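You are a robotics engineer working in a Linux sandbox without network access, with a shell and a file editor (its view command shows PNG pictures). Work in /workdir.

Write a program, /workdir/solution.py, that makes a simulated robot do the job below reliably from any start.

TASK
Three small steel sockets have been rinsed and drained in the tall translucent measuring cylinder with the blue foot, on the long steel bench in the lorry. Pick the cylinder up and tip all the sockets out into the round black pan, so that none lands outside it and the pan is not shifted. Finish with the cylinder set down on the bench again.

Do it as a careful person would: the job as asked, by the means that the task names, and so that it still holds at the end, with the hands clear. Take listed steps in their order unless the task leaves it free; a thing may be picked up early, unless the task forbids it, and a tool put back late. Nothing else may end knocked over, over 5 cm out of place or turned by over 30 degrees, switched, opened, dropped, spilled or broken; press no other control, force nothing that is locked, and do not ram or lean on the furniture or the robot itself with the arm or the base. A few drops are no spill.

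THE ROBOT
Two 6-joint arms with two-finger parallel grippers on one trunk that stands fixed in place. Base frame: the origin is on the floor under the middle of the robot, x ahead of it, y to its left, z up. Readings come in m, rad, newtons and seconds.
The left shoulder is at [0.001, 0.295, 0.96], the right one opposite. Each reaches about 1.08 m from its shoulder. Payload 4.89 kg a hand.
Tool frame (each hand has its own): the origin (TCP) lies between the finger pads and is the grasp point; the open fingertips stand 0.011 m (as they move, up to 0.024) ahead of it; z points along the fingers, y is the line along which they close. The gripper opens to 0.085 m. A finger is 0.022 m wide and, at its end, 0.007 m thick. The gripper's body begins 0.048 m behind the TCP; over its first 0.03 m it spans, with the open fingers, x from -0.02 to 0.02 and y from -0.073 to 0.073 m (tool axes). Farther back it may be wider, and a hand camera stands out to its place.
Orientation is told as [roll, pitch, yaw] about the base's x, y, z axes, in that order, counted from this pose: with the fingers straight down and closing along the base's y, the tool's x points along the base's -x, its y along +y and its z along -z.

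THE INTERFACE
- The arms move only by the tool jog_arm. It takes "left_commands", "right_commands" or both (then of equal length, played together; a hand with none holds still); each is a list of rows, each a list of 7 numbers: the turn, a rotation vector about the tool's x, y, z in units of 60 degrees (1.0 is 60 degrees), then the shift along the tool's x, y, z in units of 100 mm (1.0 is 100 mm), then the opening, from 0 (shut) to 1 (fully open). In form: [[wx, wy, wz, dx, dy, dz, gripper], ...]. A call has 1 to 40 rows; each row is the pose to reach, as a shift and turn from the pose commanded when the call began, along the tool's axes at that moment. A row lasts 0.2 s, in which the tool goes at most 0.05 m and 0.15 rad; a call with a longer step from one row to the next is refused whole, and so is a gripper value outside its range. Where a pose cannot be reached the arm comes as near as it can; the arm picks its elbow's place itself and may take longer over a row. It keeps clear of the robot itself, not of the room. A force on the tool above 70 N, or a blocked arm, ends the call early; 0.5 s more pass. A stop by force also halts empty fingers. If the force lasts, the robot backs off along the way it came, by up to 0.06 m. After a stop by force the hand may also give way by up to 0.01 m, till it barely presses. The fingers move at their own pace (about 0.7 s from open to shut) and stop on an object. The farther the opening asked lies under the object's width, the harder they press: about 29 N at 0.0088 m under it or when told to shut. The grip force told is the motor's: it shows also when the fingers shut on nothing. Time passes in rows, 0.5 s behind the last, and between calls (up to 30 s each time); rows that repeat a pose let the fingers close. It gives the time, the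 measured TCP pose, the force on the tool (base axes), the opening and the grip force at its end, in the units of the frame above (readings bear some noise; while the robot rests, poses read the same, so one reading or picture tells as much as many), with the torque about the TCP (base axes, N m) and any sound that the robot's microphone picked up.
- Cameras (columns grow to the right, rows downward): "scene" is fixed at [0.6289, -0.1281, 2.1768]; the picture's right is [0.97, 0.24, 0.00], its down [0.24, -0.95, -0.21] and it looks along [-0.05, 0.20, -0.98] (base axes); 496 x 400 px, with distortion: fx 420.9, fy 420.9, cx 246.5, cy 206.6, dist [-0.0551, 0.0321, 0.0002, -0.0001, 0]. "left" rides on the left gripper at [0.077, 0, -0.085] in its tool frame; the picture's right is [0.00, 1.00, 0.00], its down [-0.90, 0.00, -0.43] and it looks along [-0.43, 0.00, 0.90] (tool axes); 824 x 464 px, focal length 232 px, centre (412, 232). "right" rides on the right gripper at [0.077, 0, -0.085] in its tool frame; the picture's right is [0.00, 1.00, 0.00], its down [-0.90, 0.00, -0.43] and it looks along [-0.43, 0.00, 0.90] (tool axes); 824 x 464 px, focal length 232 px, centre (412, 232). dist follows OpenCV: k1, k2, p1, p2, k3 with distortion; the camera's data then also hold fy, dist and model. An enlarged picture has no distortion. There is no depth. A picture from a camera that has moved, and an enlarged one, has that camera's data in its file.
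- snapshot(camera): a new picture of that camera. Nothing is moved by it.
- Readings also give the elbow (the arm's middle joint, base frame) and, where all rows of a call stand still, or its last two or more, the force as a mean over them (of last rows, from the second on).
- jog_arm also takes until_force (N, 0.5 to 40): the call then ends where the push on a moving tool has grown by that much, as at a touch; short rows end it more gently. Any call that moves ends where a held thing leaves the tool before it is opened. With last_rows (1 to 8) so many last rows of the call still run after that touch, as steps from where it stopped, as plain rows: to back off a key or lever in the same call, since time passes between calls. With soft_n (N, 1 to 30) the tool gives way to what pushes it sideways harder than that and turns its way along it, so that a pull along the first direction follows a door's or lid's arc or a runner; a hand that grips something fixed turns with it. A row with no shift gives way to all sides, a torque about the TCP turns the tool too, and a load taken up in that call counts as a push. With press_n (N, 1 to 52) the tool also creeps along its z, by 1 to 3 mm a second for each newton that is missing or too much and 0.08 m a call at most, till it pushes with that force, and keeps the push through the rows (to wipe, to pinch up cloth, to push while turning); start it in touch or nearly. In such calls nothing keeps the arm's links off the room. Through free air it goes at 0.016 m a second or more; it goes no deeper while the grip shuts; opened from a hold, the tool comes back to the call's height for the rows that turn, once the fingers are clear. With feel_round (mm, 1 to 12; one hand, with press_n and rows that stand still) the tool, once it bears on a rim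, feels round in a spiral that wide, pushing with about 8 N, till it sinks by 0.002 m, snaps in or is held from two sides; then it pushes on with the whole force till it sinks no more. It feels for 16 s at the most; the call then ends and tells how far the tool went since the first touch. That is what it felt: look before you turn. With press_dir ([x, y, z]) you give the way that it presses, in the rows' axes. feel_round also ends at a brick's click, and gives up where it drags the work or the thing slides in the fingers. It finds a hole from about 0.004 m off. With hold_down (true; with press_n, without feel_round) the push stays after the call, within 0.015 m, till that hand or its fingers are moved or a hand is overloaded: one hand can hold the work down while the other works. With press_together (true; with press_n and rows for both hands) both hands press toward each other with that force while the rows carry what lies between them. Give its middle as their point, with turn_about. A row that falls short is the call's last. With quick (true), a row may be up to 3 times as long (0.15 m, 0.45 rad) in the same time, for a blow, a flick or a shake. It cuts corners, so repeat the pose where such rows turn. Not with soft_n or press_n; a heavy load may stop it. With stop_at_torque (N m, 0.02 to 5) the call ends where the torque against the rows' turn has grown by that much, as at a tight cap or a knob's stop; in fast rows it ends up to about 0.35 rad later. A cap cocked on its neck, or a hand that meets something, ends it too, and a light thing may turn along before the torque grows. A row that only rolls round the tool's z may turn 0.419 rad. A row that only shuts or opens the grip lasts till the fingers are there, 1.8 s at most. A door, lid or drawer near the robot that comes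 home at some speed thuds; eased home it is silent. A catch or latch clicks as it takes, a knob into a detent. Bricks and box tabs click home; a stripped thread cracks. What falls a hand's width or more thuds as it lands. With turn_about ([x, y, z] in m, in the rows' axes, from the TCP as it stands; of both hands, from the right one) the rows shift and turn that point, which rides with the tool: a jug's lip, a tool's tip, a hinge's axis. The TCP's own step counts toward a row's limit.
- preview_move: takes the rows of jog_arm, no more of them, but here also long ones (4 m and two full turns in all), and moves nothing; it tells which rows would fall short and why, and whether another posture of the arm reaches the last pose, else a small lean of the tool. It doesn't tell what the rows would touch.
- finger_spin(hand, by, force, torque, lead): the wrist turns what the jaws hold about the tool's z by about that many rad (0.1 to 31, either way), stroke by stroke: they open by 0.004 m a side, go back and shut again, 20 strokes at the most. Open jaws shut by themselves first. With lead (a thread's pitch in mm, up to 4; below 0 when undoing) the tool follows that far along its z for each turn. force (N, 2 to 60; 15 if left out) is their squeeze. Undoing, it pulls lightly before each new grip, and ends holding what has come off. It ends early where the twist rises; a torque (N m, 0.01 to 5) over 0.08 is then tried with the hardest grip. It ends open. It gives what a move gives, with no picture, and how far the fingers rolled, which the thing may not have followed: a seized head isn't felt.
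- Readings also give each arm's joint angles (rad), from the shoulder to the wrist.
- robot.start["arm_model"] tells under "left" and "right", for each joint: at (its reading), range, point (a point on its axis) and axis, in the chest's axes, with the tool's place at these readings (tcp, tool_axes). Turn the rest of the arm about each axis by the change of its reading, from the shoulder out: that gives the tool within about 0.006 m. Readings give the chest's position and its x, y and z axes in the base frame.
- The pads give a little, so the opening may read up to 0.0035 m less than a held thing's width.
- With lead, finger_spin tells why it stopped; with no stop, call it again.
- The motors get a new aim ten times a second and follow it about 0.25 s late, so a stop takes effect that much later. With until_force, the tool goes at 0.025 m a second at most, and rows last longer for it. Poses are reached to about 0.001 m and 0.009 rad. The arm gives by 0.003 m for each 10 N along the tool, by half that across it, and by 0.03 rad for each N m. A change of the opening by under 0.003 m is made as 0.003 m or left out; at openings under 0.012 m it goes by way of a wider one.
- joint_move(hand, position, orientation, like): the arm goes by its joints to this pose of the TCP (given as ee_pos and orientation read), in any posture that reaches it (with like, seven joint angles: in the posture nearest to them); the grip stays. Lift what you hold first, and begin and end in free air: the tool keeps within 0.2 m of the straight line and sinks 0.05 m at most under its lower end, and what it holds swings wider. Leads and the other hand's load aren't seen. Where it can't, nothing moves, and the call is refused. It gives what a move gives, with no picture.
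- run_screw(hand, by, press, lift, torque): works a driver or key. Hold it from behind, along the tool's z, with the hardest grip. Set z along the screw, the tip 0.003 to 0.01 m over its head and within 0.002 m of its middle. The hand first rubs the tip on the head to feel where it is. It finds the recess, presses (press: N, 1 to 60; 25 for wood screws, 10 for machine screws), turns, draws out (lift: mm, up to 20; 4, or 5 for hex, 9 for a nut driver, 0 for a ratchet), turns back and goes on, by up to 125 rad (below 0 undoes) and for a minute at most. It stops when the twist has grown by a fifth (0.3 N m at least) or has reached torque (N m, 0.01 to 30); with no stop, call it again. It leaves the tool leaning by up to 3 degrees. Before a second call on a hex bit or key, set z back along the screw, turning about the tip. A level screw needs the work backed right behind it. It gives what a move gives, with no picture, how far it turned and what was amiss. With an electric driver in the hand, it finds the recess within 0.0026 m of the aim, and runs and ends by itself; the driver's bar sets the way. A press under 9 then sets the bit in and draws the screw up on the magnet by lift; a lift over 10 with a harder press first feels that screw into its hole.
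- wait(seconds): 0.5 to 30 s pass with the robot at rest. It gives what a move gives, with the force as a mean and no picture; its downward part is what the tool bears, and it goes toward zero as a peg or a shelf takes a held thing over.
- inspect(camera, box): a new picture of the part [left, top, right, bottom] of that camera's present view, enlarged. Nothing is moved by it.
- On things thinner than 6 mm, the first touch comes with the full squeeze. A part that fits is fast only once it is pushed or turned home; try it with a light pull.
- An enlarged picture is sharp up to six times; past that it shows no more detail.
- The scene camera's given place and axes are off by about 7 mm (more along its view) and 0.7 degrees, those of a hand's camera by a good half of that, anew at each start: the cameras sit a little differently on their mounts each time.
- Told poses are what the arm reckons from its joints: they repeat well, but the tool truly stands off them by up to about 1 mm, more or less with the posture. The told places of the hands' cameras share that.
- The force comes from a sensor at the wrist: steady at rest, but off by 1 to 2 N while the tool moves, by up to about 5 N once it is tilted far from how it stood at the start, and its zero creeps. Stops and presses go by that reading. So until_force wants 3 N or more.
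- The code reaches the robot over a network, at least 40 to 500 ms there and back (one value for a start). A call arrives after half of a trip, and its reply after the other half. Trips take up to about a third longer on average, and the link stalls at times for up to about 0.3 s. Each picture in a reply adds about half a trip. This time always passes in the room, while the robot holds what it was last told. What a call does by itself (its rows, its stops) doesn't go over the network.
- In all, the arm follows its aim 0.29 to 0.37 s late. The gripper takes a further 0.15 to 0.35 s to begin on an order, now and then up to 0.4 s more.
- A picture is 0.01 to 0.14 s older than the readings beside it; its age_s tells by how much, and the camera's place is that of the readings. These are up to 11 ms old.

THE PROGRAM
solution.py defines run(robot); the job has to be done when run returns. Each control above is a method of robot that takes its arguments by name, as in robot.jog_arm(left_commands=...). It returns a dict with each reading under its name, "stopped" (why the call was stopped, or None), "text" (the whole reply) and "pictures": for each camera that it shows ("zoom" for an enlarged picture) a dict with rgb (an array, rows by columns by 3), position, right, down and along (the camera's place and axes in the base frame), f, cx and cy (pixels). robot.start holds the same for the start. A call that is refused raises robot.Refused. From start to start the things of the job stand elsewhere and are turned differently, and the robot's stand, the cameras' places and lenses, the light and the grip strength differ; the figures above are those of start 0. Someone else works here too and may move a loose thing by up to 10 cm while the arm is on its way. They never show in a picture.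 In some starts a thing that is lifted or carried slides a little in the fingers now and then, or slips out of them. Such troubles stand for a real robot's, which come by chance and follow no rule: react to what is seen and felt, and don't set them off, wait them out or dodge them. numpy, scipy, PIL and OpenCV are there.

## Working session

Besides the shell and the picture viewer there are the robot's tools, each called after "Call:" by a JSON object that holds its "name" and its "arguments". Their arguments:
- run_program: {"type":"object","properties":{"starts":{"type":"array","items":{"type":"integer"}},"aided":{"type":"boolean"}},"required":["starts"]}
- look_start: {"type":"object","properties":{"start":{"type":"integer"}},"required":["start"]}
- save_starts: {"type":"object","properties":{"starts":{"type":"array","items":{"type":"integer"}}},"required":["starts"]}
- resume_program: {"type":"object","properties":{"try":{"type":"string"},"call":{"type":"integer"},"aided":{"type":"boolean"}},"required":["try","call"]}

Start 0 reads:
time: 0.0
left_ee_pos: [0.3666, 0.1283, 1.3825]
left_orientation: [0.0, 0.0, -0.002]
left_wrist_force: [0.0, 0.0, 0.0]
left_torque: [0.0, 0.0, 0.0]
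left_gripper_width: 0.0852
left_grip_force: 0.1
left_joint angles: [0.438, -0.021, 0.0, 0.934, 0.913, 1.571, 0.436]
left_elbow: [0.0491, 0.4169, 1.3848]
right_ee_pos: [0.3549, -0.1573, 1.3824]
right_orientation: [0.0, 0.0, -0.002]
right_wrist_force: [0.0, 0.0, 0.0]
right_torque: [0.0, 0.0, 0.0]
right_gripper_width: 0.0852
right_grip_force: 0.1
right_joint angles: [0.382, -0.087, 0.0, 0.997, 0.908, 1.571, 0.382]
right_elbow: [0.0232, -0.427, 1.3831]
chest position: [-0.0, -0.0, 0.96]
chest axes: [[1.0, -0.0004, 0.0], [0.0004, 1.0, 0.0], [0.0, 0.0, 1.0]]
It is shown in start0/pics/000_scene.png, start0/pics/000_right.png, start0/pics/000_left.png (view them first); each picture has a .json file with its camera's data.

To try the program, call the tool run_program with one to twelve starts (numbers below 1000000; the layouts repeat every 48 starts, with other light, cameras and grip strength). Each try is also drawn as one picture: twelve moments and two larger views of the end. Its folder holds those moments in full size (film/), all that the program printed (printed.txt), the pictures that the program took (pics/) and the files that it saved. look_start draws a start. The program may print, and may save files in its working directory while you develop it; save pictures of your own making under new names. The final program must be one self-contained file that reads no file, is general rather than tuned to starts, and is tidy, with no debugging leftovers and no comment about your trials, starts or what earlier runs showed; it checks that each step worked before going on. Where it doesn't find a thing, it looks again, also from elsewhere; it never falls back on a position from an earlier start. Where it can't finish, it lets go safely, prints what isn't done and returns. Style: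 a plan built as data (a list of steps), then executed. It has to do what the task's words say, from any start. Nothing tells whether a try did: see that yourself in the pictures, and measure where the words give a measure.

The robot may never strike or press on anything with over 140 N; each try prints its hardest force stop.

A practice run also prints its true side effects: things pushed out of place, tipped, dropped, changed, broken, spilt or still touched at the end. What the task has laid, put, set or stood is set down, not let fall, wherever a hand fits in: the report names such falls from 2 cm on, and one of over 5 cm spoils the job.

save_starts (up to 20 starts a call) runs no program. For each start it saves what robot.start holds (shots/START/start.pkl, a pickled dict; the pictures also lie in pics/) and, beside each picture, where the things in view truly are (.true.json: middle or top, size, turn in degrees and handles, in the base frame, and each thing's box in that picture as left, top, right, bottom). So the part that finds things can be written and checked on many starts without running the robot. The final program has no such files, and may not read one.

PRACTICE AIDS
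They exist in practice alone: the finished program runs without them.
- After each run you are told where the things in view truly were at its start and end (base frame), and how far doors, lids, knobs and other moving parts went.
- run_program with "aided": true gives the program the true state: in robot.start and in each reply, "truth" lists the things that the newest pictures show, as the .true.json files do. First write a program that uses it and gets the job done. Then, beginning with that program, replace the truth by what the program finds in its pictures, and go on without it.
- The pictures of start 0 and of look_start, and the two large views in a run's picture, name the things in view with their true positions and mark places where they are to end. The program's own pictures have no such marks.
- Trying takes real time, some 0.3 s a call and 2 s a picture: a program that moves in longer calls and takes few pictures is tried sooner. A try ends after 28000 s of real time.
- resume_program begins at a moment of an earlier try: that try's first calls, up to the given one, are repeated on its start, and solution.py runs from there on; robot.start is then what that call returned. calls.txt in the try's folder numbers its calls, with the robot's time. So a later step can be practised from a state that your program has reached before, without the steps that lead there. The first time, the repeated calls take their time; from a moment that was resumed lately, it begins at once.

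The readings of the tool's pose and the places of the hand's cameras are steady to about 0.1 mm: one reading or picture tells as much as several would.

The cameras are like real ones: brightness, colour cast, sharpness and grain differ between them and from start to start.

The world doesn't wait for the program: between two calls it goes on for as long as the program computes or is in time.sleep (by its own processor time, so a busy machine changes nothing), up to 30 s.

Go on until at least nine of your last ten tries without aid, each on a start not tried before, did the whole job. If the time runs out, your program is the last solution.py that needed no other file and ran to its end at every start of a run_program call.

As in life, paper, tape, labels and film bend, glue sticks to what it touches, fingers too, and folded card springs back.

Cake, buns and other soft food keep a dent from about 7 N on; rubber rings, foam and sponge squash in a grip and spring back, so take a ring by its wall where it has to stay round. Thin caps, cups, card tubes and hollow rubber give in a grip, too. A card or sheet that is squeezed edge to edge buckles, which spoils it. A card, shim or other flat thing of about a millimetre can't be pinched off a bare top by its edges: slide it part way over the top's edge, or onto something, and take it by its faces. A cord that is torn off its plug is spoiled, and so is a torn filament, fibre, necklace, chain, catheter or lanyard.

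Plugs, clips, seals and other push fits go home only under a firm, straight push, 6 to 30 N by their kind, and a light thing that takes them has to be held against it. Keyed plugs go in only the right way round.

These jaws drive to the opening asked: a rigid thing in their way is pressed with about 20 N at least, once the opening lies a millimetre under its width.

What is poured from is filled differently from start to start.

```bash
cd /workdir; ls -laR . | head -50; cat start0/pics/*.json; nproc; python3 -V
```

```text
.:
total 16
drwxr-xr-x  4 agent agent 4096 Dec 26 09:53 .
drwxr-xr-x 22 root  root  4096 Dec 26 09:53 ..
drwxr-xr-x  2 agent agent 4096 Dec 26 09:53 pics
drwxr-xr-x  3 agent agent 4096 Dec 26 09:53 start0

./pics:
total 8
drwxr-xr-x 2 agent agent 4096 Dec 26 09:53 .
drwxr-xr-x 4 agent agent 4096 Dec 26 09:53 ..

./start0:
total 12
drwxr-xr-x 3 agent agent 4096 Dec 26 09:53 .
drwxr-xr-x 4 agent agent 4096 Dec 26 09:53 ..
drwxr-xr-x 2 agent agent 4096 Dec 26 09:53 pics

./start0/pics:
total 1336
drwxr-xr-x 2 agent agent   4096 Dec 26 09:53 .
drwxr-xr-x 3 agent agent   4096 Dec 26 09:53 ..
-rw-r--r-- 1 agent agent    193 Jan  1  1970 000_left.json
-rw-r--r-- 1 agent agent 606149 Jan  1  1970 000_left.png
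-rw-r--r-- 1 agent agent    190 Jan  1  1970 000_right.json
-rw-r--r-- 1 agent agent 467205 Jan  1  1970 000_right.png
-rw-r--r-- 1 agent agent    277 Jan  1  1970 000_scene.json
-rw-r--r-- 1 agent agent 268131 Jan  1  1970 000_scene.png
{"position": [0.2903, 0.1289, 1.4669], "right": [0.0013, 1.0, 0.0], "down": [0.9031, -0.0013, 0.4295], "along": [0.4295, -0.0006, -0.9031], "f": 232.3, "cx": 412.0, "cy": 232.0, "age_s": 0.021}{"position": [0.2782, -0.157, 1.4668], "right": [0.0013, 1.0, 0.0006], "down": [0.903, -0.0014, 0.4297], "along": [0.4297, 0.0, -0.903], "f": 232.3, "cx": 412.0, "cy": 232.0, "age_s": 0.048}{"position": [0.6289, -0.1281, 2.1768], "right": [0.9704, 0.2415, 0.0], "down": [0.2362, -0.9489, -0.2091], "along": [-0.0505, 0.2029, -0.9779], "f": 420.9, "cx": 246.5, "cy": 206.6, "fy": 420.9, "dist": [-0.0551, 0.0321, 0.0002, -0.0001, 0], "model": "radial", "age_s": 0.023}2
Python 3.13.15
```

View /workdir/start0/pics/000_scene.png

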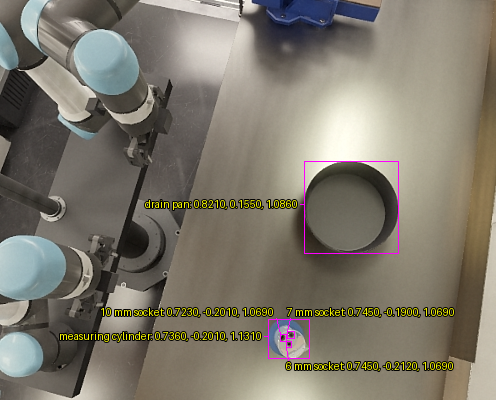

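View /workdir/start0/pics/000_left.png

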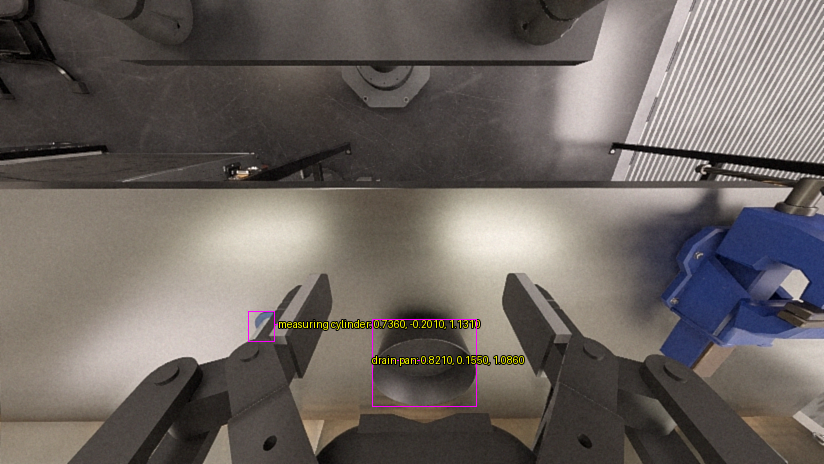

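View /workdir/start0/pics/000_right.png

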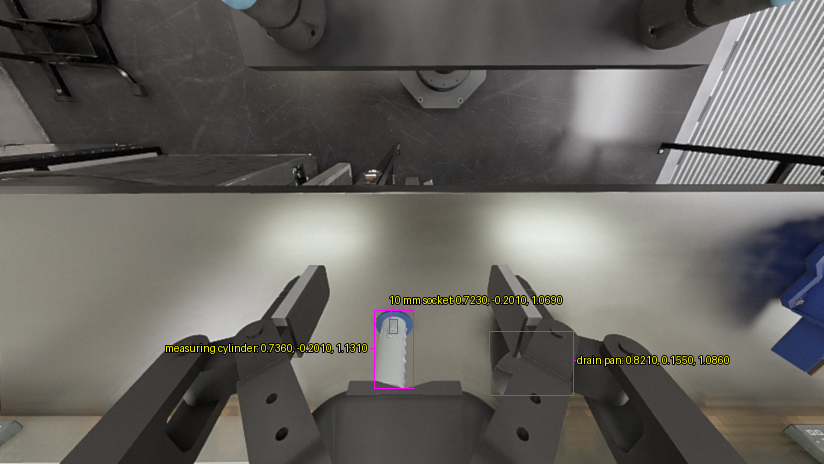

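Call:
{"name": "save_starts", "arguments": {"starts": [0,1,2,3,4,5,6,7,8,9,10,11,12,13,14,15,16,17,18,19]}}

```text
shots/0: start.pkl, pics/000_scene.true.json, pics/000_right.true.json, pics/000_left.true.json
shots/1: start.pkl, pics/000_scene.true.json, pics/000_right.true.json, pics/000_left.true.json
shots/2: start.pkl, pics/000_scene.true.json, pics/000_right.true.json, pics/000_left.true.json
shots/3: start.pkl, pics/000_scene.true.json, pics/000_right.true.json, pics/000_left.true.json
shots/4: start.pkl, pics/000_scene.true.json, pics/000_right.true.json, pics/000_left.true.json
shots/5: start.pkl, pics/000_scene.true.json, pics/000_right.true.json, pics/000_left.true.json
shots/6: start.pkl, pics/000_scene.true.json, pics/000_right.true.json, pics/000_left.true.json
shots/7: start.pkl, pics/000_scene.true.json, pics/000_right.true.json, pics/000_left.true.json
shots/8: start.pkl, pics/000_scene.true.json, pics/000_right.true.json, pics/000_left.true.json
shots/9: start.pkl, pics/000_scene.true.json, pics/000_right.true.json, pics/000_left.true.json
shots/10: start.pkl, pics/000_scene.true.json, pics/000_right.true.json, pics/000_left.true.json
shots/11: start.pkl, pics/000_scene.true.json, pics/000_right.true.json, pics/000_left.true.json
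shots/12: start.pkl, pics/000_scene.true.json, pics/000_right.true.json, pics/000_left.true.json
shots/13: start.pkl, pics/000_scene.true.json, pics/000_right.true.json, pics/000_left.true.json
shots/14: start.pkl, pics/000_scene.true.json, pics/000_right.true.json, pics/000_left.true.json
shots/15: start.pkl, pics/000_scene.true.json, pics/000_right.true.json, pics/000_left.true.json
shots/16: start.pkl, pics/000_scene.true.json, pics/000_right.true.json, pics/000_left.true.json
shots/17: start.pkl, pics/000_scene.true.json, pics/000_right.true.json, pics/000_left.true.json
shots/18: start.pkl, pics/000_scene.true.json, pics/000_right.true.json, pics/000_left.true.json
shots/19: start.pkl, pics/000_scene.true.json, pics/000_right.true.json, pics/000_left.true.json
```

```bash
cd /workdir; ls shots/0 shots/0/pics; cat shots/0/pics/000_scene.true.json; python3 -c "
import pickle
d=pickle.load(open('shots/0/start.pkl','rb'))
for k,v in d.items():
    if k=='pictures':
        for c,p in v.items(): print(c,{a:(b if a!='rgb' else b.shape) for a,b in p.items()})
    else: print(repr(k),repr(v))
"
```

```text
shots/0:
pics
start.pkl

shots/0/pics:
000_left.json
000_left.png
000_left.true.json
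000_right.json
000_right.png
000_right.true.json
000_scene.json
000_scene.png
000_scene.true.json
{"time_s": 0.0, "things": [{"name": "measuring cylinder", "centre": [0.736, -0.201, 1.131], "size": [0.092, 0.092, 0.16], "yaw": 180.0, "tilt": 0, "foot_top_z": [1.051, 1.211], "box": [268, 319, 309, 358]}, {"name": "drain pan", "centre": [0.821, 0.155, 1.086], "size": [0.24, 0.234, 0.071], "yaw": -63.0, "tilt": 0, "foot_top_z": [1.051, 1.122], "box": [304, 161, 398, 253]}, {"name": "6 mm socket", "centre": [0.745, -0.212, 1.069], "size": [0.012, 0.012, 0.028], "yaw": 180.0, "tilt": 0, "foot_top_z": [1.055, 1.083], "box": [286, 341, 291, 347]}, {"name": "7 mm socket", "centre": [0.745, -0.19, 1.069], "size": [0.014, 0.014, 0.028], "yaw": 180.0, "tilt": 0, "foot_top_z": [1.055, 1.083], "box": [287, 331, 294, 338]}, {"name": "10 mm socket", "centre": [0.723, -0.201, 1.069], "size": [0.018, 0.018, 0.028], "yaw": 180.0, "tilt": 0, "foot_top_z": [1.055, 1.083], "box": [280, 334, 286, 341]}]}'stopped' None
'text' 'time: 0.0\nleft_ee_pos: [0.3666, 0.1283, 1.3825]\nleft_orientation: [0.0, 0.0, -0.002]\nleft_wrist_force: [0.0, 0.0, 0.0]\nleft_torque: [0.0, 0.0, 0.0]\nleft_gripper_width: 0.0852\nleft_grip_force: 0.1\nleft_joint angles: [0.438, -0.021, 0.0, 0.934, 0.913, 1.571, 0.436]\nleft_elbow: [0.0491, 0.4169, 1.3848]\nright_ee_pos: [0.3549, -0.1573, 1.3824]\nright_orientation: [0.0, 0.0, -0.002]\nright_wrist_force: [0.0, 0.0, 0.0]\nright_torque: [0.0, 0.0, 0.0]\nright_gripper_width: 0.0852\nright_grip_force: 0.1\nright_joint angles: [0.382, -0.087, 0.0, 0.997, 0.908, 1.571, 0.382]\nright_elbow: [0.0232, -0.427, 1.3831]\nchest position: [-0.0, -0.0, 0.96]\nchest axes: [[1.0, -0.0004, 0.0], [0.0004, 1.0, 0.0], [0.0, 0.0, 1.0]]'
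'time' 0.0
'left_ee_pos' [0.3666, 0.1283, 1.3825]
'left_orientation' [0.0, 0.0, -0.002]
'left_wrist_force' [0.0, 0.0, 0.0]
'left_torque' [0.0, 0.0, 0.0]
'left_gripper_width' 0.0852
'left_grip_force' 0.1
'left_joint angles' [0.438, -0.021, 0.0, 0.934, 0.913, 1.571, 0.436]
'left_elbow' [0.0491, 0.4169, 1.3848]
'right_ee_pos' [0.3549, -0.1573, 1.3824]
'right_orientation' [0.0, 0.0, -0.002]
'right_wrist_force' [0.0, 0.0, 0.0]
'right_torque' [0.0, 0.0, 0.0]
'right_gripper_width' 0.0852
'right_grip_force' 0.1
'right_joint angles' [0.382, -0.087, 0.0, 0.997, 0.908, 1.571, 0.382]
'right_elbow' [0.0232, -0.427, 1.3831]
'chest position' [-0.0, -0.0, 0.96]
'chest axes' [[1.0, -0.0004, 0.0], [0.0004, 1.0, 0.0], [0.0, 0.0, 1.0]]
scene {'position': array([ 0.6289, -0.1281,  2.1768]), 'right': array([0.9704, 0.2415, 0.    ]), 'down': array([ 0.2362, -0.9489, -0.2091]), 'along': array([-0.0505,  0.2029, -0.9779]), 'f': 420.9, 'cx': 246.5, 'cy': 206.6, 'fy': 420.9, 'dist': array([-0.0551,  0.0321,  0.0002, -0.0001,  0.    ]), 'model': 'radial', 'age_s': 0.023, 'rgb': (400, 496, 3)}
right {'position': array([ 0.2782, -0.157 ,  1.4668]), 'right': array([1.3e-03, 1.0e+00, 6.0e-04]), 'down': array([ 0.903 , -0.0014,  0.4297]), 'along': array([ 0.4297,  0.    , -0.903 ]), 'f': 232.3, 'cx': 412.0, 'cy': 232.0, 'age_s': 0.048, 'rgb': (464, 824, 3)}
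left {'position': array([0.2903, 0.1289, 1.4669]), 'right': array([0.0013, 1.    , 0.    ]), 'down': array([ 0.9031, -0.0013,  0.4295]), 'along': array([ 4.295e-01, -6.000e-04, -9.031e-01]), 'f': 232.3, 'cx': 412.0, 'cy': 232.0, 'age_s': 0.021, 'rgb': (464, 824, 3)}
'arm_model' {'left': {'at': [0.43773, -0.02112, 0.0, 0.93462, 0.91316, 1.57027, 0.43686], 'range': [[-2.96706, 2.96706], [-1.65806, 1.95477], [0.0, 0.0], [0.03491, 2.86234], [-1.15192, 4.76475], [-2.96706, 2.96706], [-3.05433, 3.05433]], 'point': [[0.06, 0.42, 0.0], [0.0015, 0.295, 0.0], [0.0015, 0.295, 0.0], [0.0489, 0.4175, 0.4249], [0.33, 0.2859, 0.6644], [0.2762, 0.1709, 0.6644], [0.3667, 0.1285, 0.5644]], 'axis': [[0.0, 0.0, -1.0], [0.4238, 0.9057, 0.0], [0.0, 0.0, 0.0], [0.4238, 0.9057, 0.0], [-0.4238, -0.9057, 0.0], [0.9057, -0.4238, -0.0004], [0.0006, 0.0004, 1.0]], 'slides': [False, False, False, False, False, False, False], 'tcp': [0.3666, 0.1284, 0.4223], 'tool_axes': [[-1.0, 0.0008, 0.0006], [0.0008, 1.0, -0.0004], [-0.0006, -0.0004, -1.0]]}, 'right': {'at': [0.38223, -0.08762, 0.0, 0.99606, 0.90792, 1.57097, 0.38275], 'range': [[-2.96706, 2.96706], [-1.65806, 1.95477], [0.0, 0.0], [0.03491, 2.86234], [-1.15192, 4.76475], [-2.96706, 2.96706], [-3.05433, 3.05433]], 'point': [[0.06, -0.42, 0.0], [0.0085, -0.292, 0.0], [0.0085, -0.292, 0.0], [0.0229, -0.4274, 0.4234], [0.3097, -0.3121, 0.6644], [0.2623, -0.1943, 0.6645], [0.355, -0.157, 0.5644]], 'axis': [[0.0, 0.0, 1.0], [-0.373, 0.9278, 0.0], [0.0, 0.0, 0.0], [-0.373, 0.9278, 0.0], [0.373, -0.9278, 0.0], [-0.9278, -0.373, 0.0005], [-0.0004, -0.0004, -1.0]], 'slides': [False, False, False, False, False, False, False], 'tcp': [0.355, -0.1571, 0.4224], 'tool_axes': [[-1.0, 0.0006, 0.0004], [0.0006, 1.0, -0.0004], [-0.0004, -0.0004, -1.0]]}}
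```

Call:
{"name": "save_starts", "arguments": {"starts": [20,21,22,23,24,25,26,27,28,29,30,31,32,33,34,35,36,37,38,39]}}

```text
shots/20: start.pkl, pics/000_scene.true.json, pics/000_right.true.json, pics/000_left.true.json
shots/21: start.pkl, pics/000_scene.true.json, pics/000_right.true.json, pics/000_left.true.json
shots/22: start.pkl, pics/000_scene.true.json, pics/000_right.true.json, pics/000_left.true.json
shots/23: start.pkl, pics/000_scene.true.json, pics/000_right.true.json, pics/000_left.true.json
shots/24: start.pkl, pics/000_scene.true.json, pics/000_right.true.json, pics/000_left.true.json
shots/25: start.pkl, pics/000_scene.true.json, pics/000_right.true.json, pics/000_left.true.json
shots/26: start.pkl, pics/000_scene.true.json, pics/000_right.true.json, pics/000_left.true.json
shots/27: start.pkl, pics/000_scene.true.json, pics/000_right.true.json, pics/000_left.true.json
shots/28: start.pkl, pics/000_scene.true.json, pics/000_right.true.json, pics/000_left.true.json
shots/29: start.pkl, pics/000_scene.true.json, pics/000_right.true.json, pics/000_left.true.json
shots/30: start.pkl, pics/000_scene.true.json, pics/000_right.true.json, pics/000_left.true.json
shots/31: start.pkl, pics/000_scene.true.json, pics/000_right.true.json, pics/000_left.true.json
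shots/32: start.pkl, pics/000_scene.true.json, pics/000_right.true.json, pics/000_left.true.json
shots/33: start.pkl, pics/000_scene.true.json, pics/000_right.true.json, pics/000_left.true.json
shots/34: start.pkl, pics/000_scene.true.json, pics/000_right.true.json, pics/000_left.true.json
shots/35: start.pkl, pics/000_scene.true.json, pics/000_right.true.json, pics/000_left.true.json
shots/36: start.pkl, pics/000_scene.true.json, pics/000_right.true.json, pics/000_left.true.json
shots/37: start.pkl, pics/000_scene.true.json, pics/000_right.true.json, pics/000_left.true.json
shots/38: start.pkl, pics/000_scene.true.json, pics/000_right.true.json, pics/000_left.true.json
shots/39: start.pkl, pics/000_scene.true.json, pics/000_right.true.json, pics/000_left.true.json
```

Call:
{"name": "save_starts", "arguments": {"starts": [40,41,42,43,44,45,46,47,48,49,50,51,52,53,54,55,56,57,58,59]}}

```text
shots/40: start.pkl, pics/000_scene.true.json, pics/000_right.true.json, pics/000_left.true.json
shots/41: start.pkl, pics/000_scene.true.json, pics/000_right.true.json, pics/000_left.true.json
shots/42: start.pkl, pics/000_scene.true.json, pics/000_right.true.json, pics/000_left.true.json
shots/43: start.pkl, pics/000_scene.true.json, pics/000_right.true.json, pics/000_left.true.json
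shots/44: start.pkl, pics/000_scene.true.json, pics/000_right.true.json, pics/000_left.true.json
shots/45: start.pkl, pics/000_scene.true.json, pics/000_right.true.json, pics/000_left.true.json
shots/46: start.pkl, pics/000_scene.true.json, pics/000_right.true.json, pics/000_left.true.json
shots/47: start.pkl, pics/000_scene.true.json, pics/000_right.true.json, pics/000_left.true.json
shots/48: start.pkl, pics/000_scene.true.json, pics/000_right.true.json, pics/000_left.true.json
shots/49: start.pkl, pics/000_scene.true.json, pics/000_right.true.json, pics/000_left.true.json
shots/50: start.pkl, pics/000_scene.true.json, pics/000_right.true.json, pics/000_left.true.json
shots/51: start.pkl, pics/000_scene.true.json, pics/000_right.true.json, pics/000_left.true.json
shots/52: start.pkl, pics/000_scene.true.json, pics/000_right.true.json, pics/000_left.true.json
shots/53: start.pkl, pics/000_scene.true.json, pics/000_right.true.json, pics/000_left.true.json
shots/54: start.pkl, pics/000_scene.true.json, pics/000_right.true.json, pics/000_left.true.json
shots/55: start.pkl, pics/000_scene.true.json, pics/000_right.true.json, pics/000_left.true.json
shots/56: start.pkl, pics/000_scene.true.json, pics/000_right.true.json, pics/000_left.true.json
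shots/57: start.pkl, pics/000_scene.true.json, pics/000_right.true.json, pics/000_left.true.json
shots/58: start.pkl, pics/000_scene.true.json, pics/000_right.true.json, pics/000_left.true.json
shots/59: start.pkl, pics/000_scene.true.json, pics/000_right.true.json, pics/000_left.true.json
```

```bash
cd /workdir; mkdir -p dev; cat > dev/summ.py <<'E'
import pickle,json,numpy as np
from PIL import Image,ImageDraw
for s in range(60):
    d=pickle.load(open(f'shots/{s}/start.pkl','rb'))
    th={}
    for c in('scene','left','right'):
        for t in json.load(open(f'shots/{s}/pics/000_{c}.true.json'))['things']: th.setdefault(t['name'],t)
    c=th.get('measuring cylinder');p=th.get('drain pan')
    print(s,c['centre'],c['size'],c['yaw'],c['foot_top_z'],'|',p['centre'],p['size'],'|',[k for k in th if k not in('measuring cylinder','drain pan')],d['pictures']['scene']['position'],d['chest position'],d['left_ee_pos'],d['right_ee_pos'])
for k in range(3):
    W=Image.new('RGB',(496*4,400*4))
    for i in range(16):
        s=k*16+i
        d=pickle.load(open(f'shots/{s}/start.pkl','rb'))
        im=Image.fromarray(d['pictures']['scene']['rgb']);ImageDraw.Draw(im).text((5,5),str(s),fill='red')
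        W.paste(im,(496*(i%4),400*(i//4)))
    W.save(f'dev/m{k}.png')
E
python3 dev/summ.py
```

```text
0 [0.736, -0.201, 1.131] [0.092, 0.092, 0.16] 180.0 [1.051, 1.211] | [0.821, 0.155, 1.086] [0.24, 0.234, 0.071] | ['6 mm socket', '7 mm socket', '10 mm socket'] [ 0.6289 -0.1281  2.1768] [-0.0, -0.0, 0.96] [0.3666, 0.1283, 1.3825] [0.3549, -0.1573, 1.3824]
1 [0.75, -0.084, 1.131] [0.092, 0.092, 0.16] 180.0 [1.051, 1.211] | [0.795, 0.439, 1.086] [0.24, 0.234, 0.071] | ['6 mm socket', '7 mm socket', '10 mm socket'] [ 0.6572 -0.0302  2.1898] [0.0001, -0.0, 0.96] [0.3522, 0.1627, 1.3823] [0.3793, -0.0825, 1.3825]
2 [0.652, -0.251, 1.131] [0.092, 0.092, 0.16] 180.0 [1.051, 1.211] | [0.774, 0.264, 1.086] [0.24, 0.234, 0.071] | ['6 mm socket', '7 mm socket', '10 mm socket'] [ 0.7551 -0.1156  2.2017] [-0.0, 0.0, 0.9601] [0.378, 0.0889, 1.4225] [0.3217, -0.2171, 1.3816]
3 [0.6, -0.237, 1.131] [0.092, 0.092, 0.16] 180.0 [1.051, 1.211] | [0.775, 0.225, 1.086] [0.24, 0.234, 0.071] | ['6 mm socket', '7 mm socket', '10 mm socket'] [ 0.7189 -0.2055  2.1801] [-0.0, -0.0003, 0.9599] [0.3793, 0.083, 1.3828] [0.3392, -0.1879, 1.4264]
4 [0.8, -0.215, 1.131] [0.092, 0.092, 0.16] 180.0 [1.051, 1.211] | [0.951, 0.14, 1.086] [0.24, 0.234, 0.071] | ['6 mm socket', '7 mm socket', '10 mm socket'] [ 0.8615 -0.2707  2.1725] [0.0002, 0.0, 0.9601] [0.3675, 0.1235, 1.3822] [0.3438, -0.1813, 1.3826]
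5 [0.8, -0.153, 1.131] [0.092, 0.092, 0.16] 180.0 [1.051, 1.211] | [0.734, 0.237, 1.086] [0.24, 0.234, 0.071] | ['6 mm socket', '7 mm socket', '10 mm socket'] [ 0.8201 -0.1786  2.1087] [0.0001, 0.0, 0.9599] [0.358, 0.1493, 1.4208] [0.349, -0.1699, 1.4062]
6 [0.8, -0.195, 1.131] [0.092, 0.092, 0.16] 180.0 [1.051, 1.211] | [0.876, 0.34, 1.086] [0.24, 0.234, 0.071] | ['6 mm socket', '7 mm socket', '10 mm socket'] [ 0.9063 -0.1656  2.193 ] [0.0, 0.0001, 0.9598] [0.366, 0.1283, 1.3823] [0.3641, -0.134, 1.3827]
7 [0.8, -0.316, 1.131] [0.092, 0.092, 0.16] 180.0 [1.051, 1.211] | [0.883, 0.061, 1.086] [0.24, 0.234, 0.071] | ['6 mm socket', '7 mm socket', '10 mm socket'] [ 0.8144 -0.2679  2.2085] [-0.0001, -0.0001, 0.9601] [0.3857, 0.0421, 1.3823] [0.3166, -0.2246, 1.4164]
8 [0.8, -0.265, 1.131] [0.092, 0.092, 0.16] 180.0 [1.051, 1.211] | [0.805, 0.074, 1.086] [0.24, 0.234, 0.071] | ['6 mm socket', '7 mm socket', '10 mm socket'] [ 0.8087 -0.1569  2.1743] [0.0001, 0.0001, 0.96] [0.3781, 0.0873, 1.3826] [0.3244, -0.2118, 1.3825]
9 [0.8, -0.254, 1.131] [0.092, 0.092, 0.16] 180.0 [1.051, 1.211] | [0.894, 0.127, 1.086] [0.24, 0.234, 0.071] | ['6 mm socket', '7 mm socket', '10 mm socket'] [ 0.8275 -0.1289  2.2022] [0.0, 0.0001, 0.9599] [0.369, 0.1221, 1.3822] [0.3463, -0.1749, 1.4045]
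10 [0.958, -0.151, 1.131] [0.092, 0.092, 0.16] 180.0 [1.051, 1.211] | [0.93, 0.21, 1.086] [0.24, 0.234, 0.071] | ['6 mm socket', '7 mm socket', '10 mm socket'] [ 0.7987 -0.1887  2.1739] [-0.0001, 0.0, 0.9598] [0.3538, 0.1606, 1.382] [0.352, -0.1642, 1.4292]
11 [0.8, -0.025, 1.131] [0.092, 0.092, 0.16] -180.0 [1.051, 1.211] | [0.729, 0.425, 1.086] [0.24, 0.234, 0.071] | ['6 mm socket', '7 mm socket', '10 mm socket'] [0.8057 0.0335 2.1667] [-0.0002, 0.0001, 0.96] [0.3115, 0.232, 1.4056] [0.3752, -0.0988, 1.3821]
12 [0.956, -0.201, 1.131] [0.092, 0.092, 0.16] 180.0 [1.051, 1.211] | [0.986, 0.329, 1.086] [0.24, 0.234, 0.071] | [] [ 0.7594 -0.0733  2.2851] [-0.0, -0.0, 0.9601] [0.3462, 0.1746, 1.3829] [0.3359, -0.1942, 1.3821]
13 [0.8, -0.235, 1.131] [0.092, 0.092, 0.16] 180.0 [1.051, 1.211] | [0.917, -0.007, 1.086] [0.24, 0.234, 0.071] | ['6 mm socket', '7 mm socket', '10 mm socket'] [ 0.7093 -0.3282  2.169 ] [-0.0, -0.0001, 0.96] [0.3822, 0.063, 1.3822] [0.3272, -0.2087, 1.4156]
14 [0.976, -0.201, 1.131] [0.092, 0.092, 0.16] 180.0 [1.051, 1.211] | [0.828, 0.22, 1.086] [0.24, 0.234, 0.071] | ['7 mm socket', '10 mm socket'] [ 0.9772 -0.3804  2.0324] [-0.0001, -0.0001, 0.9601] [0.353, 0.1611, 1.3828] [0.352, -0.1655, 1.3822]
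15 [0.706, -0.251, 1.131] [0.092, 0.092, 0.16] 180.0 [1.051, 1.211] | [0.943, 0.067, 1.086] [0.24, 0.234, 0.071] | ['6 mm socket', '7 mm socket', '10 mm socket'] [ 0.5124 -0.2726  2.1841] [0.0002, -0.0, 0.9599] [0.378, 0.0883, 1.3824] [0.333, -0.1993, 1.3822]
16 [0.75, -0.331, 1.131] [0.092, 0.092, 0.16] 180.0 [1.051, 1.211] | [0.727, 0.113, 1.086] [0.24, 0.234, 0.071] | ['6 mm socket', '7 mm socket', '10 mm socket'] [ 0.5892 -0.4186  2.137 ] [-0.0, -0.0, 0.96] [0.3767, 0.0925, 1.3827] [0.2936, -0.2534, 1.4344]
17 [0.853, -0.201, 1.131] [0.092, 0.092, 0.16] 180.0 [1.051, 1.211] | [0.762, 0.257, 1.086] [0.24, 0.234, 0.071] | ['6 mm socket', '7 mm socket', '10 mm socket'] [ 0.8765 -0.088   2.1651] [0.0, 0.0, 0.9601] [0.3553, 0.1555, 1.3831] [0.3447, -0.1777, 1.3829]
18 [0.75, -0.275, 1.131] [0.092, 0.092, 0.16] -180.0 [1.051, 1.211] | [0.889, 0.044, 1.086] [0.24, 0.234, 0.071] | ['6 mm socket', '7 mm socket', '10 mm socket'] [ 0.7669 -0.2292  2.1848] [0.0001, 0.0001, 0.9599] [0.3804, 0.0752, 1.3825] [0.3238, -0.2134, 1.4325]
19 [0.852, -0.151, 1.131] [0.092, 0.092, 0.16] 180.0 [1.051, 1.211] | [0.846, 0.183, 1.086] [0.24, 0.234, 0.071] | ['6 mm socket', '7 mm socket', '10 mm socket'] [ 0.6527 -0.0537  2.1838] [0.0, -0.0002, 0.9599] [0.3719, 0.1104, 1.3826] [0.3384, -0.1897, 1.3822]
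20 [0.8, 0.004, 1.131] [0.092, 0.092, 0.16] 180.0 [1.051, 1.211] | [0.824, 0.475, 1.086] [0.24, 0.234, 0.071] | ['6 mm socket', '10 mm socket'] [0.6857 0.1662 2.2354] [0.0, 0.0001, 0.9599] [0.3104, 0.2332, 1.3829] [0.3838, -0.0554, 1.3823]
21 [0.865, -0.151, 1.131] [0.092, 0.092, 0.16] 180.0 [1.051, 1.211] | [1.006, 0.109, 1.086] [0.24, 0.234, 0.071] | ['6 mm socket', '7 mm socket', '10 mm socket'] [ 0.8302 -0.1032  2.2261] [-0.0, -0.0001, 0.9601] [0.3638, 0.1352, 1.3825] [0.343, -0.1813, 1.3827]
22 [0.8, -0.159, 1.131] [0.092, 0.092, 0.16] 180.0 [1.051, 1.211] | [0.967, 0.306, 1.086] [0.24, 0.234, 0.071] | ['6 mm socket', '7 mm socket', '10 mm socket'] [ 0.6802 -0.1257  2.2451] [0.0002, -0.0001, 0.96] [0.3639, 0.1352, 1.3823] [0.3556, -0.1551, 1.403]
23 [0.706, -0.151, 1.131] [0.092, 0.092, 0.16] -180.0 [1.051, 1.211] | [0.867, 0.072, 1.086] [0.24, 0.234, 0.071] | ['6 mm socket', '7 mm socket', '10 mm socket'] [ 0.6044 -0.0784  2.1602] [0.0001, -0.0, 0.96] [0.3641, 0.1338, 1.3825] [0.3468, -0.1735, 1.3822]
24 [0.683, -0.201, 1.131] [0.092, 0.092, 0.16] 180.0 [1.051, 1.211] | [0.88, 0.107, 1.086] [0.24, 0.234, 0.071] | ['6 mm socket', '7 mm socket', '10 mm socket'] [ 0.7346 -0.2226  2.1575] [0.0001, 0.0002, 0.9601] [0.3797, 0.0794, 1.3835] [0.3482, -0.1719, 1.4196]
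25 [0.8, -0.09, 1.131] [0.092, 0.092, 0.16] 180.0 [1.051, 1.211] | [0.936, 0.425, 1.086] [0.24, 0.234, 0.071] | ['6 mm socket', '7 mm socket', '10 mm socket'] [ 0.7573 -0.147   2.2134] [0.0, -0.0001, 0.96] [0.3226, 0.2155, 1.3826] [0.3754, -0.0979, 1.4098]
26 [0.864, -0.201, 1.131] [0.092, 0.092, 0.16] -180.0 [1.051, 1.211] | [1.024, 0.253, 1.086] [0.24, 0.234, 0.071] | ['6 mm socket', '10 mm socket'] [ 0.9354 -0.11    2.239 ] [0.0001, 0.0001, 0.9599] [0.3646, 0.1328, 1.4036] [0.3578, -0.15, 1.3823]
27 [0.8, -0.144, 1.131] [0.092, 0.092, 0.16] 180.0 [1.051, 1.211] | [0.761, 0.282, 1.086] [0.24, 0.234, 0.071] | ['6 mm socket', '10 mm socket'] [ 0.8355 -0.0274  2.1635] [0.0001, 0.0001, 0.9599] [0.3507, 0.1656, 1.3824] [0.3524, -0.1628, 1.3823]
28 [0.844, -0.151, 1.131] [0.092, 0.092, 0.16] 180.0 [1.051, 1.211] | [0.739, 0.231, 1.086] [0.24, 0.234, 0.071] | ['6 mm socket', '7 mm socket', '10 mm socket'] [ 0.7794 -0.0525  2.155 ] [-0.0, 0.0, 0.9601] [0.3641, 0.1338, 1.3825] [0.3409, -0.1851, 1.4267]
29 [0.8, -0.203, 1.131] [0.092, 0.092, 0.16] 180.0 [1.051, 1.211] | [0.979, 0.165, 1.086] [0.24, 0.234, 0.071] | ['6 mm socket', '7 mm socket', '10 mm socket'] [ 0.6735 -0.2273  2.1975] [0.0003, -0.0002, 0.96] [0.3652, 0.1296, 1.383] [0.3462, -0.1757, 1.3828]
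30 [0.975, -0.201, 1.131] [0.092, 0.092, 0.16] 180.0 [1.051, 1.211] | [0.844, 0.3, 1.086] [0.24, 0.234, 0.071] | ['7 mm socket', '10 mm socket'] [ 0.9037 -0.1408  2.1777] [-0.0002, 0.0001, 0.96] [0.3501, 0.1675, 1.4218] [0.3379, -0.1913, 1.3824]
31 [0.8, -0.399, 1.131] [0.092, 0.092, 0.16] -180.0 [1.051, 1.211] | [0.929, 0.058, 1.086] [0.24, 0.234, 0.071] | ['6 mm socket', '7 mm socket', '10 mm socket'] [ 0.8884 -0.3469  2.2133] [0.0, 0.0001, 0.9599] [0.3818, 0.0685, 1.3823] [0.3431, -0.3278, 1.3821]
32 [0.864, -0.251, 1.131] [0.092, 0.092, 0.16] 180.0 [1.051, 1.211] | [0.816, 0.259, 1.086] [0.24, 0.234, 0.071] | ['6 mm socket', '7 mm socket', '10 mm socket'] [ 0.9275 -0.2034  2.1669] [-0.0001, -0.0002, 0.9601] [0.365, 0.1308, 1.4122] [0.356, -0.1547, 1.3822]
33 [0.75, -0.362, 1.131] [0.092, 0.092, 0.16] 180.0 [1.051, 1.211] | [0.762, -0.009, 1.086] [0.24, 0.234, 0.071] | ['6 mm socket', '7 mm socket', '10 mm socket'] [ 0.6451 -0.4062  2.1126] [0.0001, 0.0001, 0.96] [0.3829, 0.0626, 1.3821] [0.3459, -0.3241, 1.4135]
34 [0.641, -0.201, 1.131] [0.092, 0.092, 0.16] 180.0 [1.051, 1.211] | [0.876, 0.128, 1.086] [0.24, 0.234, 0.071] | ['6 mm socket', '7 mm socket', '10 mm socket'] [ 0.6916 -0.1638  2.1939] [0.0001, -0.0001, 0.9599] [0.3761, 0.0961, 1.4046] [0.3365, -0.1933, 1.3821]
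35 [0.75, -0.141, 1.131] [0.092, 0.092, 0.16] 180.0 [1.051, 1.211] | [0.922, 0.297, 1.086] [0.24, 0.234, 0.071] | ['6 mm socket', '7 mm socket', '10 mm socket'] [ 0.7408 -0.2177  2.1856] [-0.0002, -0.0001, 0.9601] [0.3492, 0.1694, 1.4025] [0.3416, -0.1836, 1.3823]
36 [0.711, -0.251, 1.131] [0.092, 0.092, 0.16] 180.0 [1.051, 1.211] | [0.91, 0.034, 1.086] [0.24, 0.234, 0.071] | ['6 mm socket', '7 mm socket', '10 mm socket'] [ 0.6509 -0.1368  2.1939] [-0.0002, 0.0001, 0.9602] [0.3834, 0.0581, 1.3827] [0.3207, -0.2186, 1.4226]
37 [0.8, -0.3, 1.131] [0.092, 0.092, 0.16] 180.0 [1.051, 1.211] | [0.744, -0.026, 1.086] [0.24, 0.234, 0.071] | ['6 mm socket', '7 mm socket', '10 mm socket'] [ 0.8776 -0.3216  2.0736] [-0.0001, -0.0001, 0.9601] [0.3818, 0.0707, 1.4196] [0.317, -0.2236, 1.4329]
38 [0.959, -0.151, 1.131] [0.092, 0.092, 0.16] -180.0 [1.051, 1.211] | [0.96, 0.345, 1.086] [0.24, 0.234, 0.071] | ['7 mm socket', '10 mm socket'] [ 0.8656 -0.0952  2.2509] [-0.0001, -0.0, 0.9599] [0.3471, 0.1737, 1.4181] [0.3502, -0.1671, 1.3826]
39 [0.8, -0.076, 1.131] [0.092, 0.092, 0.16] 180.0 [1.051, 1.211] | [0.873, 0.179, 1.086] [0.24, 0.234, 0.071] | ['6 mm socket', '7 mm socket', '10 mm socket'] [ 0.9041 -0.0205  2.1509] [0.0001, -0.0, 0.9601] [0.3688, 0.1194, 1.4135] [0.3676, -0.1255, 1.3818]
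40 [0.928, -0.251, 1.131] [0.092, 0.092, 0.16] -180.0 [1.051, 1.211] | [0.72, 0.129, 1.086] [0.24, 0.234, 0.071] | ['6 mm socket', '7 mm socket', '10 mm socket'] [ 0.9082 -0.2232  2.1071] [0.0001, 0.0, 0.9601] [0.3707, 0.1147, 1.3827] [0.3137, -0.2286, 1.3824]
41 [0.75, -0.153, 1.131] [0.092, 0.092, 0.16] 180.0 [1.051, 1.211] | [0.719, 0.135, 1.086] [0.24, 0.234, 0.071] | ['6 mm socket', '10 mm socket'] [ 0.8423 -0.0399  2.1067] [0.0, 0.0, 0.96] [0.3709, 0.117, 1.3827] [0.3604, -0.1434, 1.3825]
42 [0.8, -0.039, 1.131] [0.092, 0.092, 0.16] 180.0 [1.051, 1.211] | [0.964, 0.343, 1.086] [0.24, 0.234, 0.071] | ['6 mm socket', '7 mm socket', '10 mm socket'] [ 0.855  -0.0861  2.2131] [0.0, 0.0001, 0.96] [0.3316, 0.2015, 1.3825] [0.3751, -0.1003, 1.3832]
43 [0.8, -0.022, 1.131] [0.092, 0.092, 0.16] 180.0 [1.051, 1.211] | [0.729, 0.212, 1.086] [0.24, 0.234, 0.071] | ['6 mm socket', '7 mm socket', '10 mm socket'] [ 0.7707 -0.0218  2.0912] [0.0, 0.0, 0.9599] [0.3505, 0.1671, 1.4078] [0.3738, -0.105, 1.3824]
44 [0.893, -0.201, 1.131] [0.092, 0.092, 0.16] 180.0 [1.051, 1.211] | [1.025, 0.247, 1.086] [0.24, 0.234, 0.071] | ['6 mm socket', '7 mm socket', '10 mm socket'] [ 0.819  -0.2017  2.2543] [-0.0001, 0.0, 0.96] [0.3678, 0.1225, 1.4077] [0.359, -0.1475, 1.3825]
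45 [0.8, -0.261, 1.131] [0.092, 0.092, 0.16] -180.0 [1.051, 1.211] | [0.762, 0.097, 1.086] [0.24, 0.234, 0.071] | ['6 mm socket', '7 mm socket', '10 mm socket'] [ 0.7385 -0.1397  2.1463] [0.0, 0.0001, 0.9598] [0.3807, 0.0719, 1.3825] [0.3743, -0.2916, 1.3824]
46 [0.672, -0.201, 1.131] [0.092, 0.092, 0.16] -180.0 [1.051, 1.211] | [0.928, 0.121, 1.086] [0.24, 0.234, 0.071] | ['6 mm socket', '7 mm socket', '10 mm socket'] [ 0.6212 -0.313   2.1417] [0.0001, 0.0001, 0.9599] [0.377, 0.0916, 1.3823] [0.3483, -0.1713, 1.3824]
47 [0.75, -0.106, 1.131] [0.092, 0.092, 0.16] 180.0 [1.051, 1.211] | [0.838, 0.175, 1.086] [0.24, 0.234, 0.071] | ['6 mm socket', '7 mm socket', '10 mm socket'] [ 0.8    -0.1257  2.1636] [-0.0001, 0.0001, 0.96] [0.3705, 0.1135, 1.3826] [0.3409, -0.1855, 1.3824]
48 [0.736, -0.201, 1.131] [0.092, 0.092, 0.16] 180.0 [1.051, 1.211] | [0.821, 0.155, 1.086] [0.24, 0.234, 0.071] | ['6 mm socket', '7 mm socket', '10 mm socket'] [ 0.6705 -0.2001  2.1611] [0.0001, -0.0, 0.96] [0.3659, 0.1293, 1.3821] [0.3557, -0.1565, 1.3825]
49 [0.75, -0.084, 1.131] [0.092, 0.092, 0.16] 180.0 [1.051, 1.211] | [0.795, 0.439, 1.086] [0.24, 0.234, 0.071] | ['6 mm socket', '10 mm socket'] [0.7254 0.0697 2.2104] [-0.0001, 0.0001, 0.9601] [0.3441, 0.1789, 1.4124] [0.3669, -0.1253, 1.3826]
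50 [0.652, -0.251, 1.131] [0.092, 0.092, 0.16] 180.0 [1.051, 1.211] | [0.774, 0.264, 1.086] [0.24, 0.234, 0.071] | ['6 mm socket', '7 mm socket', '10 mm socket'] [ 0.716  -0.1142  2.207 ] [0.0, -0.0, 0.9599] [0.373, 0.1078, 1.3823] [0.3219, -0.2169, 1.3822]
51 [0.6, -0.237, 1.131] [0.092, 0.092, 0.16] 180.0 [1.051, 1.211] | [0.775, 0.225, 1.086] [0.24, 0.234, 0.071] | ['6 mm socket', '7 mm socket', '10 mm socket'] [ 0.7109 -0.2136  2.1807] [0.0001, 0.0001, 0.9601] [0.3753, 0.0956, 1.3825] [0.3315, -0.2019, 1.3824]
52 [0.8, -0.215, 1.131] [0.092, 0.092, 0.16] 180.0 [1.051, 1.211] | [0.951, 0.14, 1.086] [0.24, 0.234, 0.071] | ['6 mm socket', '7 mm socket', '10 mm socket'] [ 0.8138 -0.1259  2.2116] [-0.0001, 0.0, 0.9601] [0.3756, 0.0982, 1.3822] [0.3454, -0.1767, 1.3823]
53 [0.8, -0.153, 1.131] [0.092, 0.092, 0.16] 180.0 [1.051, 1.211] | [0.734, 0.237, 1.086] [0.24, 0.234, 0.071] | ['6 mm socket', '7 mm socket', '10 mm socket'] [ 0.662  -0.0934  2.1517] [-0.0, 0.0001, 0.96] [0.3606, 0.1427, 1.3825] [0.3647, -0.1321, 1.3828]
54 [0.8, -0.195, 1.131] [0.092, 0.092, 0.16] 180.0 [1.051, 1.211] | [0.876, 0.34, 1.086] [0.24, 0.234, 0.071] | ['6 mm socket', '7 mm socket', '10 mm socket'] [ 0.6496 -0.2366  2.1894] [-0.0001, 0.0002, 0.9602] [0.3702, 0.116, 1.3821] [0.3674, -0.1252, 1.3829]
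55 [0.8, -0.316, 1.131] [0.092, 0.092, 0.16] 180.0 [1.051, 1.211] | [0.883, 0.061, 1.086] [0.24, 0.234, 0.071] | ['6 mm socket', '7 mm socket', '10 mm socket'] [ 0.7609 -0.3375  2.182 ] [-0.0, -0.0, 0.9601] [0.3854, 0.0469, 1.3822] [0.3585, -0.3096, 1.3826]
56 [0.8, -0.265, 1.131] [0.092, 0.092, 0.16] 180.0 [1.051, 1.211] | [0.805, 0.074, 1.086] [0.24, 0.234, 0.071] | ['6 mm socket', '7 mm socket', '10 mm socket'] [ 0.9036 -0.2187  2.1401] [0.0, 0.0002, 0.96] [0.3857, 0.0434, 1.4051] [0.326, -0.2102, 1.3819]
57 [0.8, -0.254, 1.131] [0.092, 0.092, 0.16] 180.0 [1.051, 1.211] | [0.894, 0.127, 1.086] [0.24, 0.234, 0.071] | ['6 mm socket', '7 mm socket', '10 mm socket'] [ 0.7204 -0.2666  2.1937] [0.0001, -0.0001, 0.96] [0.3828, 0.0654, 1.3824] [0.3194, -0.2212, 1.3826]
58 [0.958, -0.151, 1.131] [0.092, 0.092, 0.16] 180.0 [1.051, 1.211] | [0.93, 0.21, 1.086] [0.24, 0.234, 0.071] | ['6 mm socket', '7 mm socket', '10 mm socket'] [ 0.7589 -0.0463  2.2058] [-0.0001, 0.0002, 0.96] [0.3644, 0.1329, 1.3825] [0.3553, -0.1558, 1.4047]
59 [0.8, -0.025, 1.131] [0.092, 0.092, 0.16] -180.0 [1.051, 1.211] | [0.729, 0.425, 1.086] [0.24, 0.234, 0.071] | ['6 mm socket', '7 mm socket', '10 mm socket'] [0.647  0.0363 2.1926] [-0.0001, -0.0, 0.96] [0.3261, 0.21, 1.3828] [0.3722, -0.1125, 1.3827]
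```

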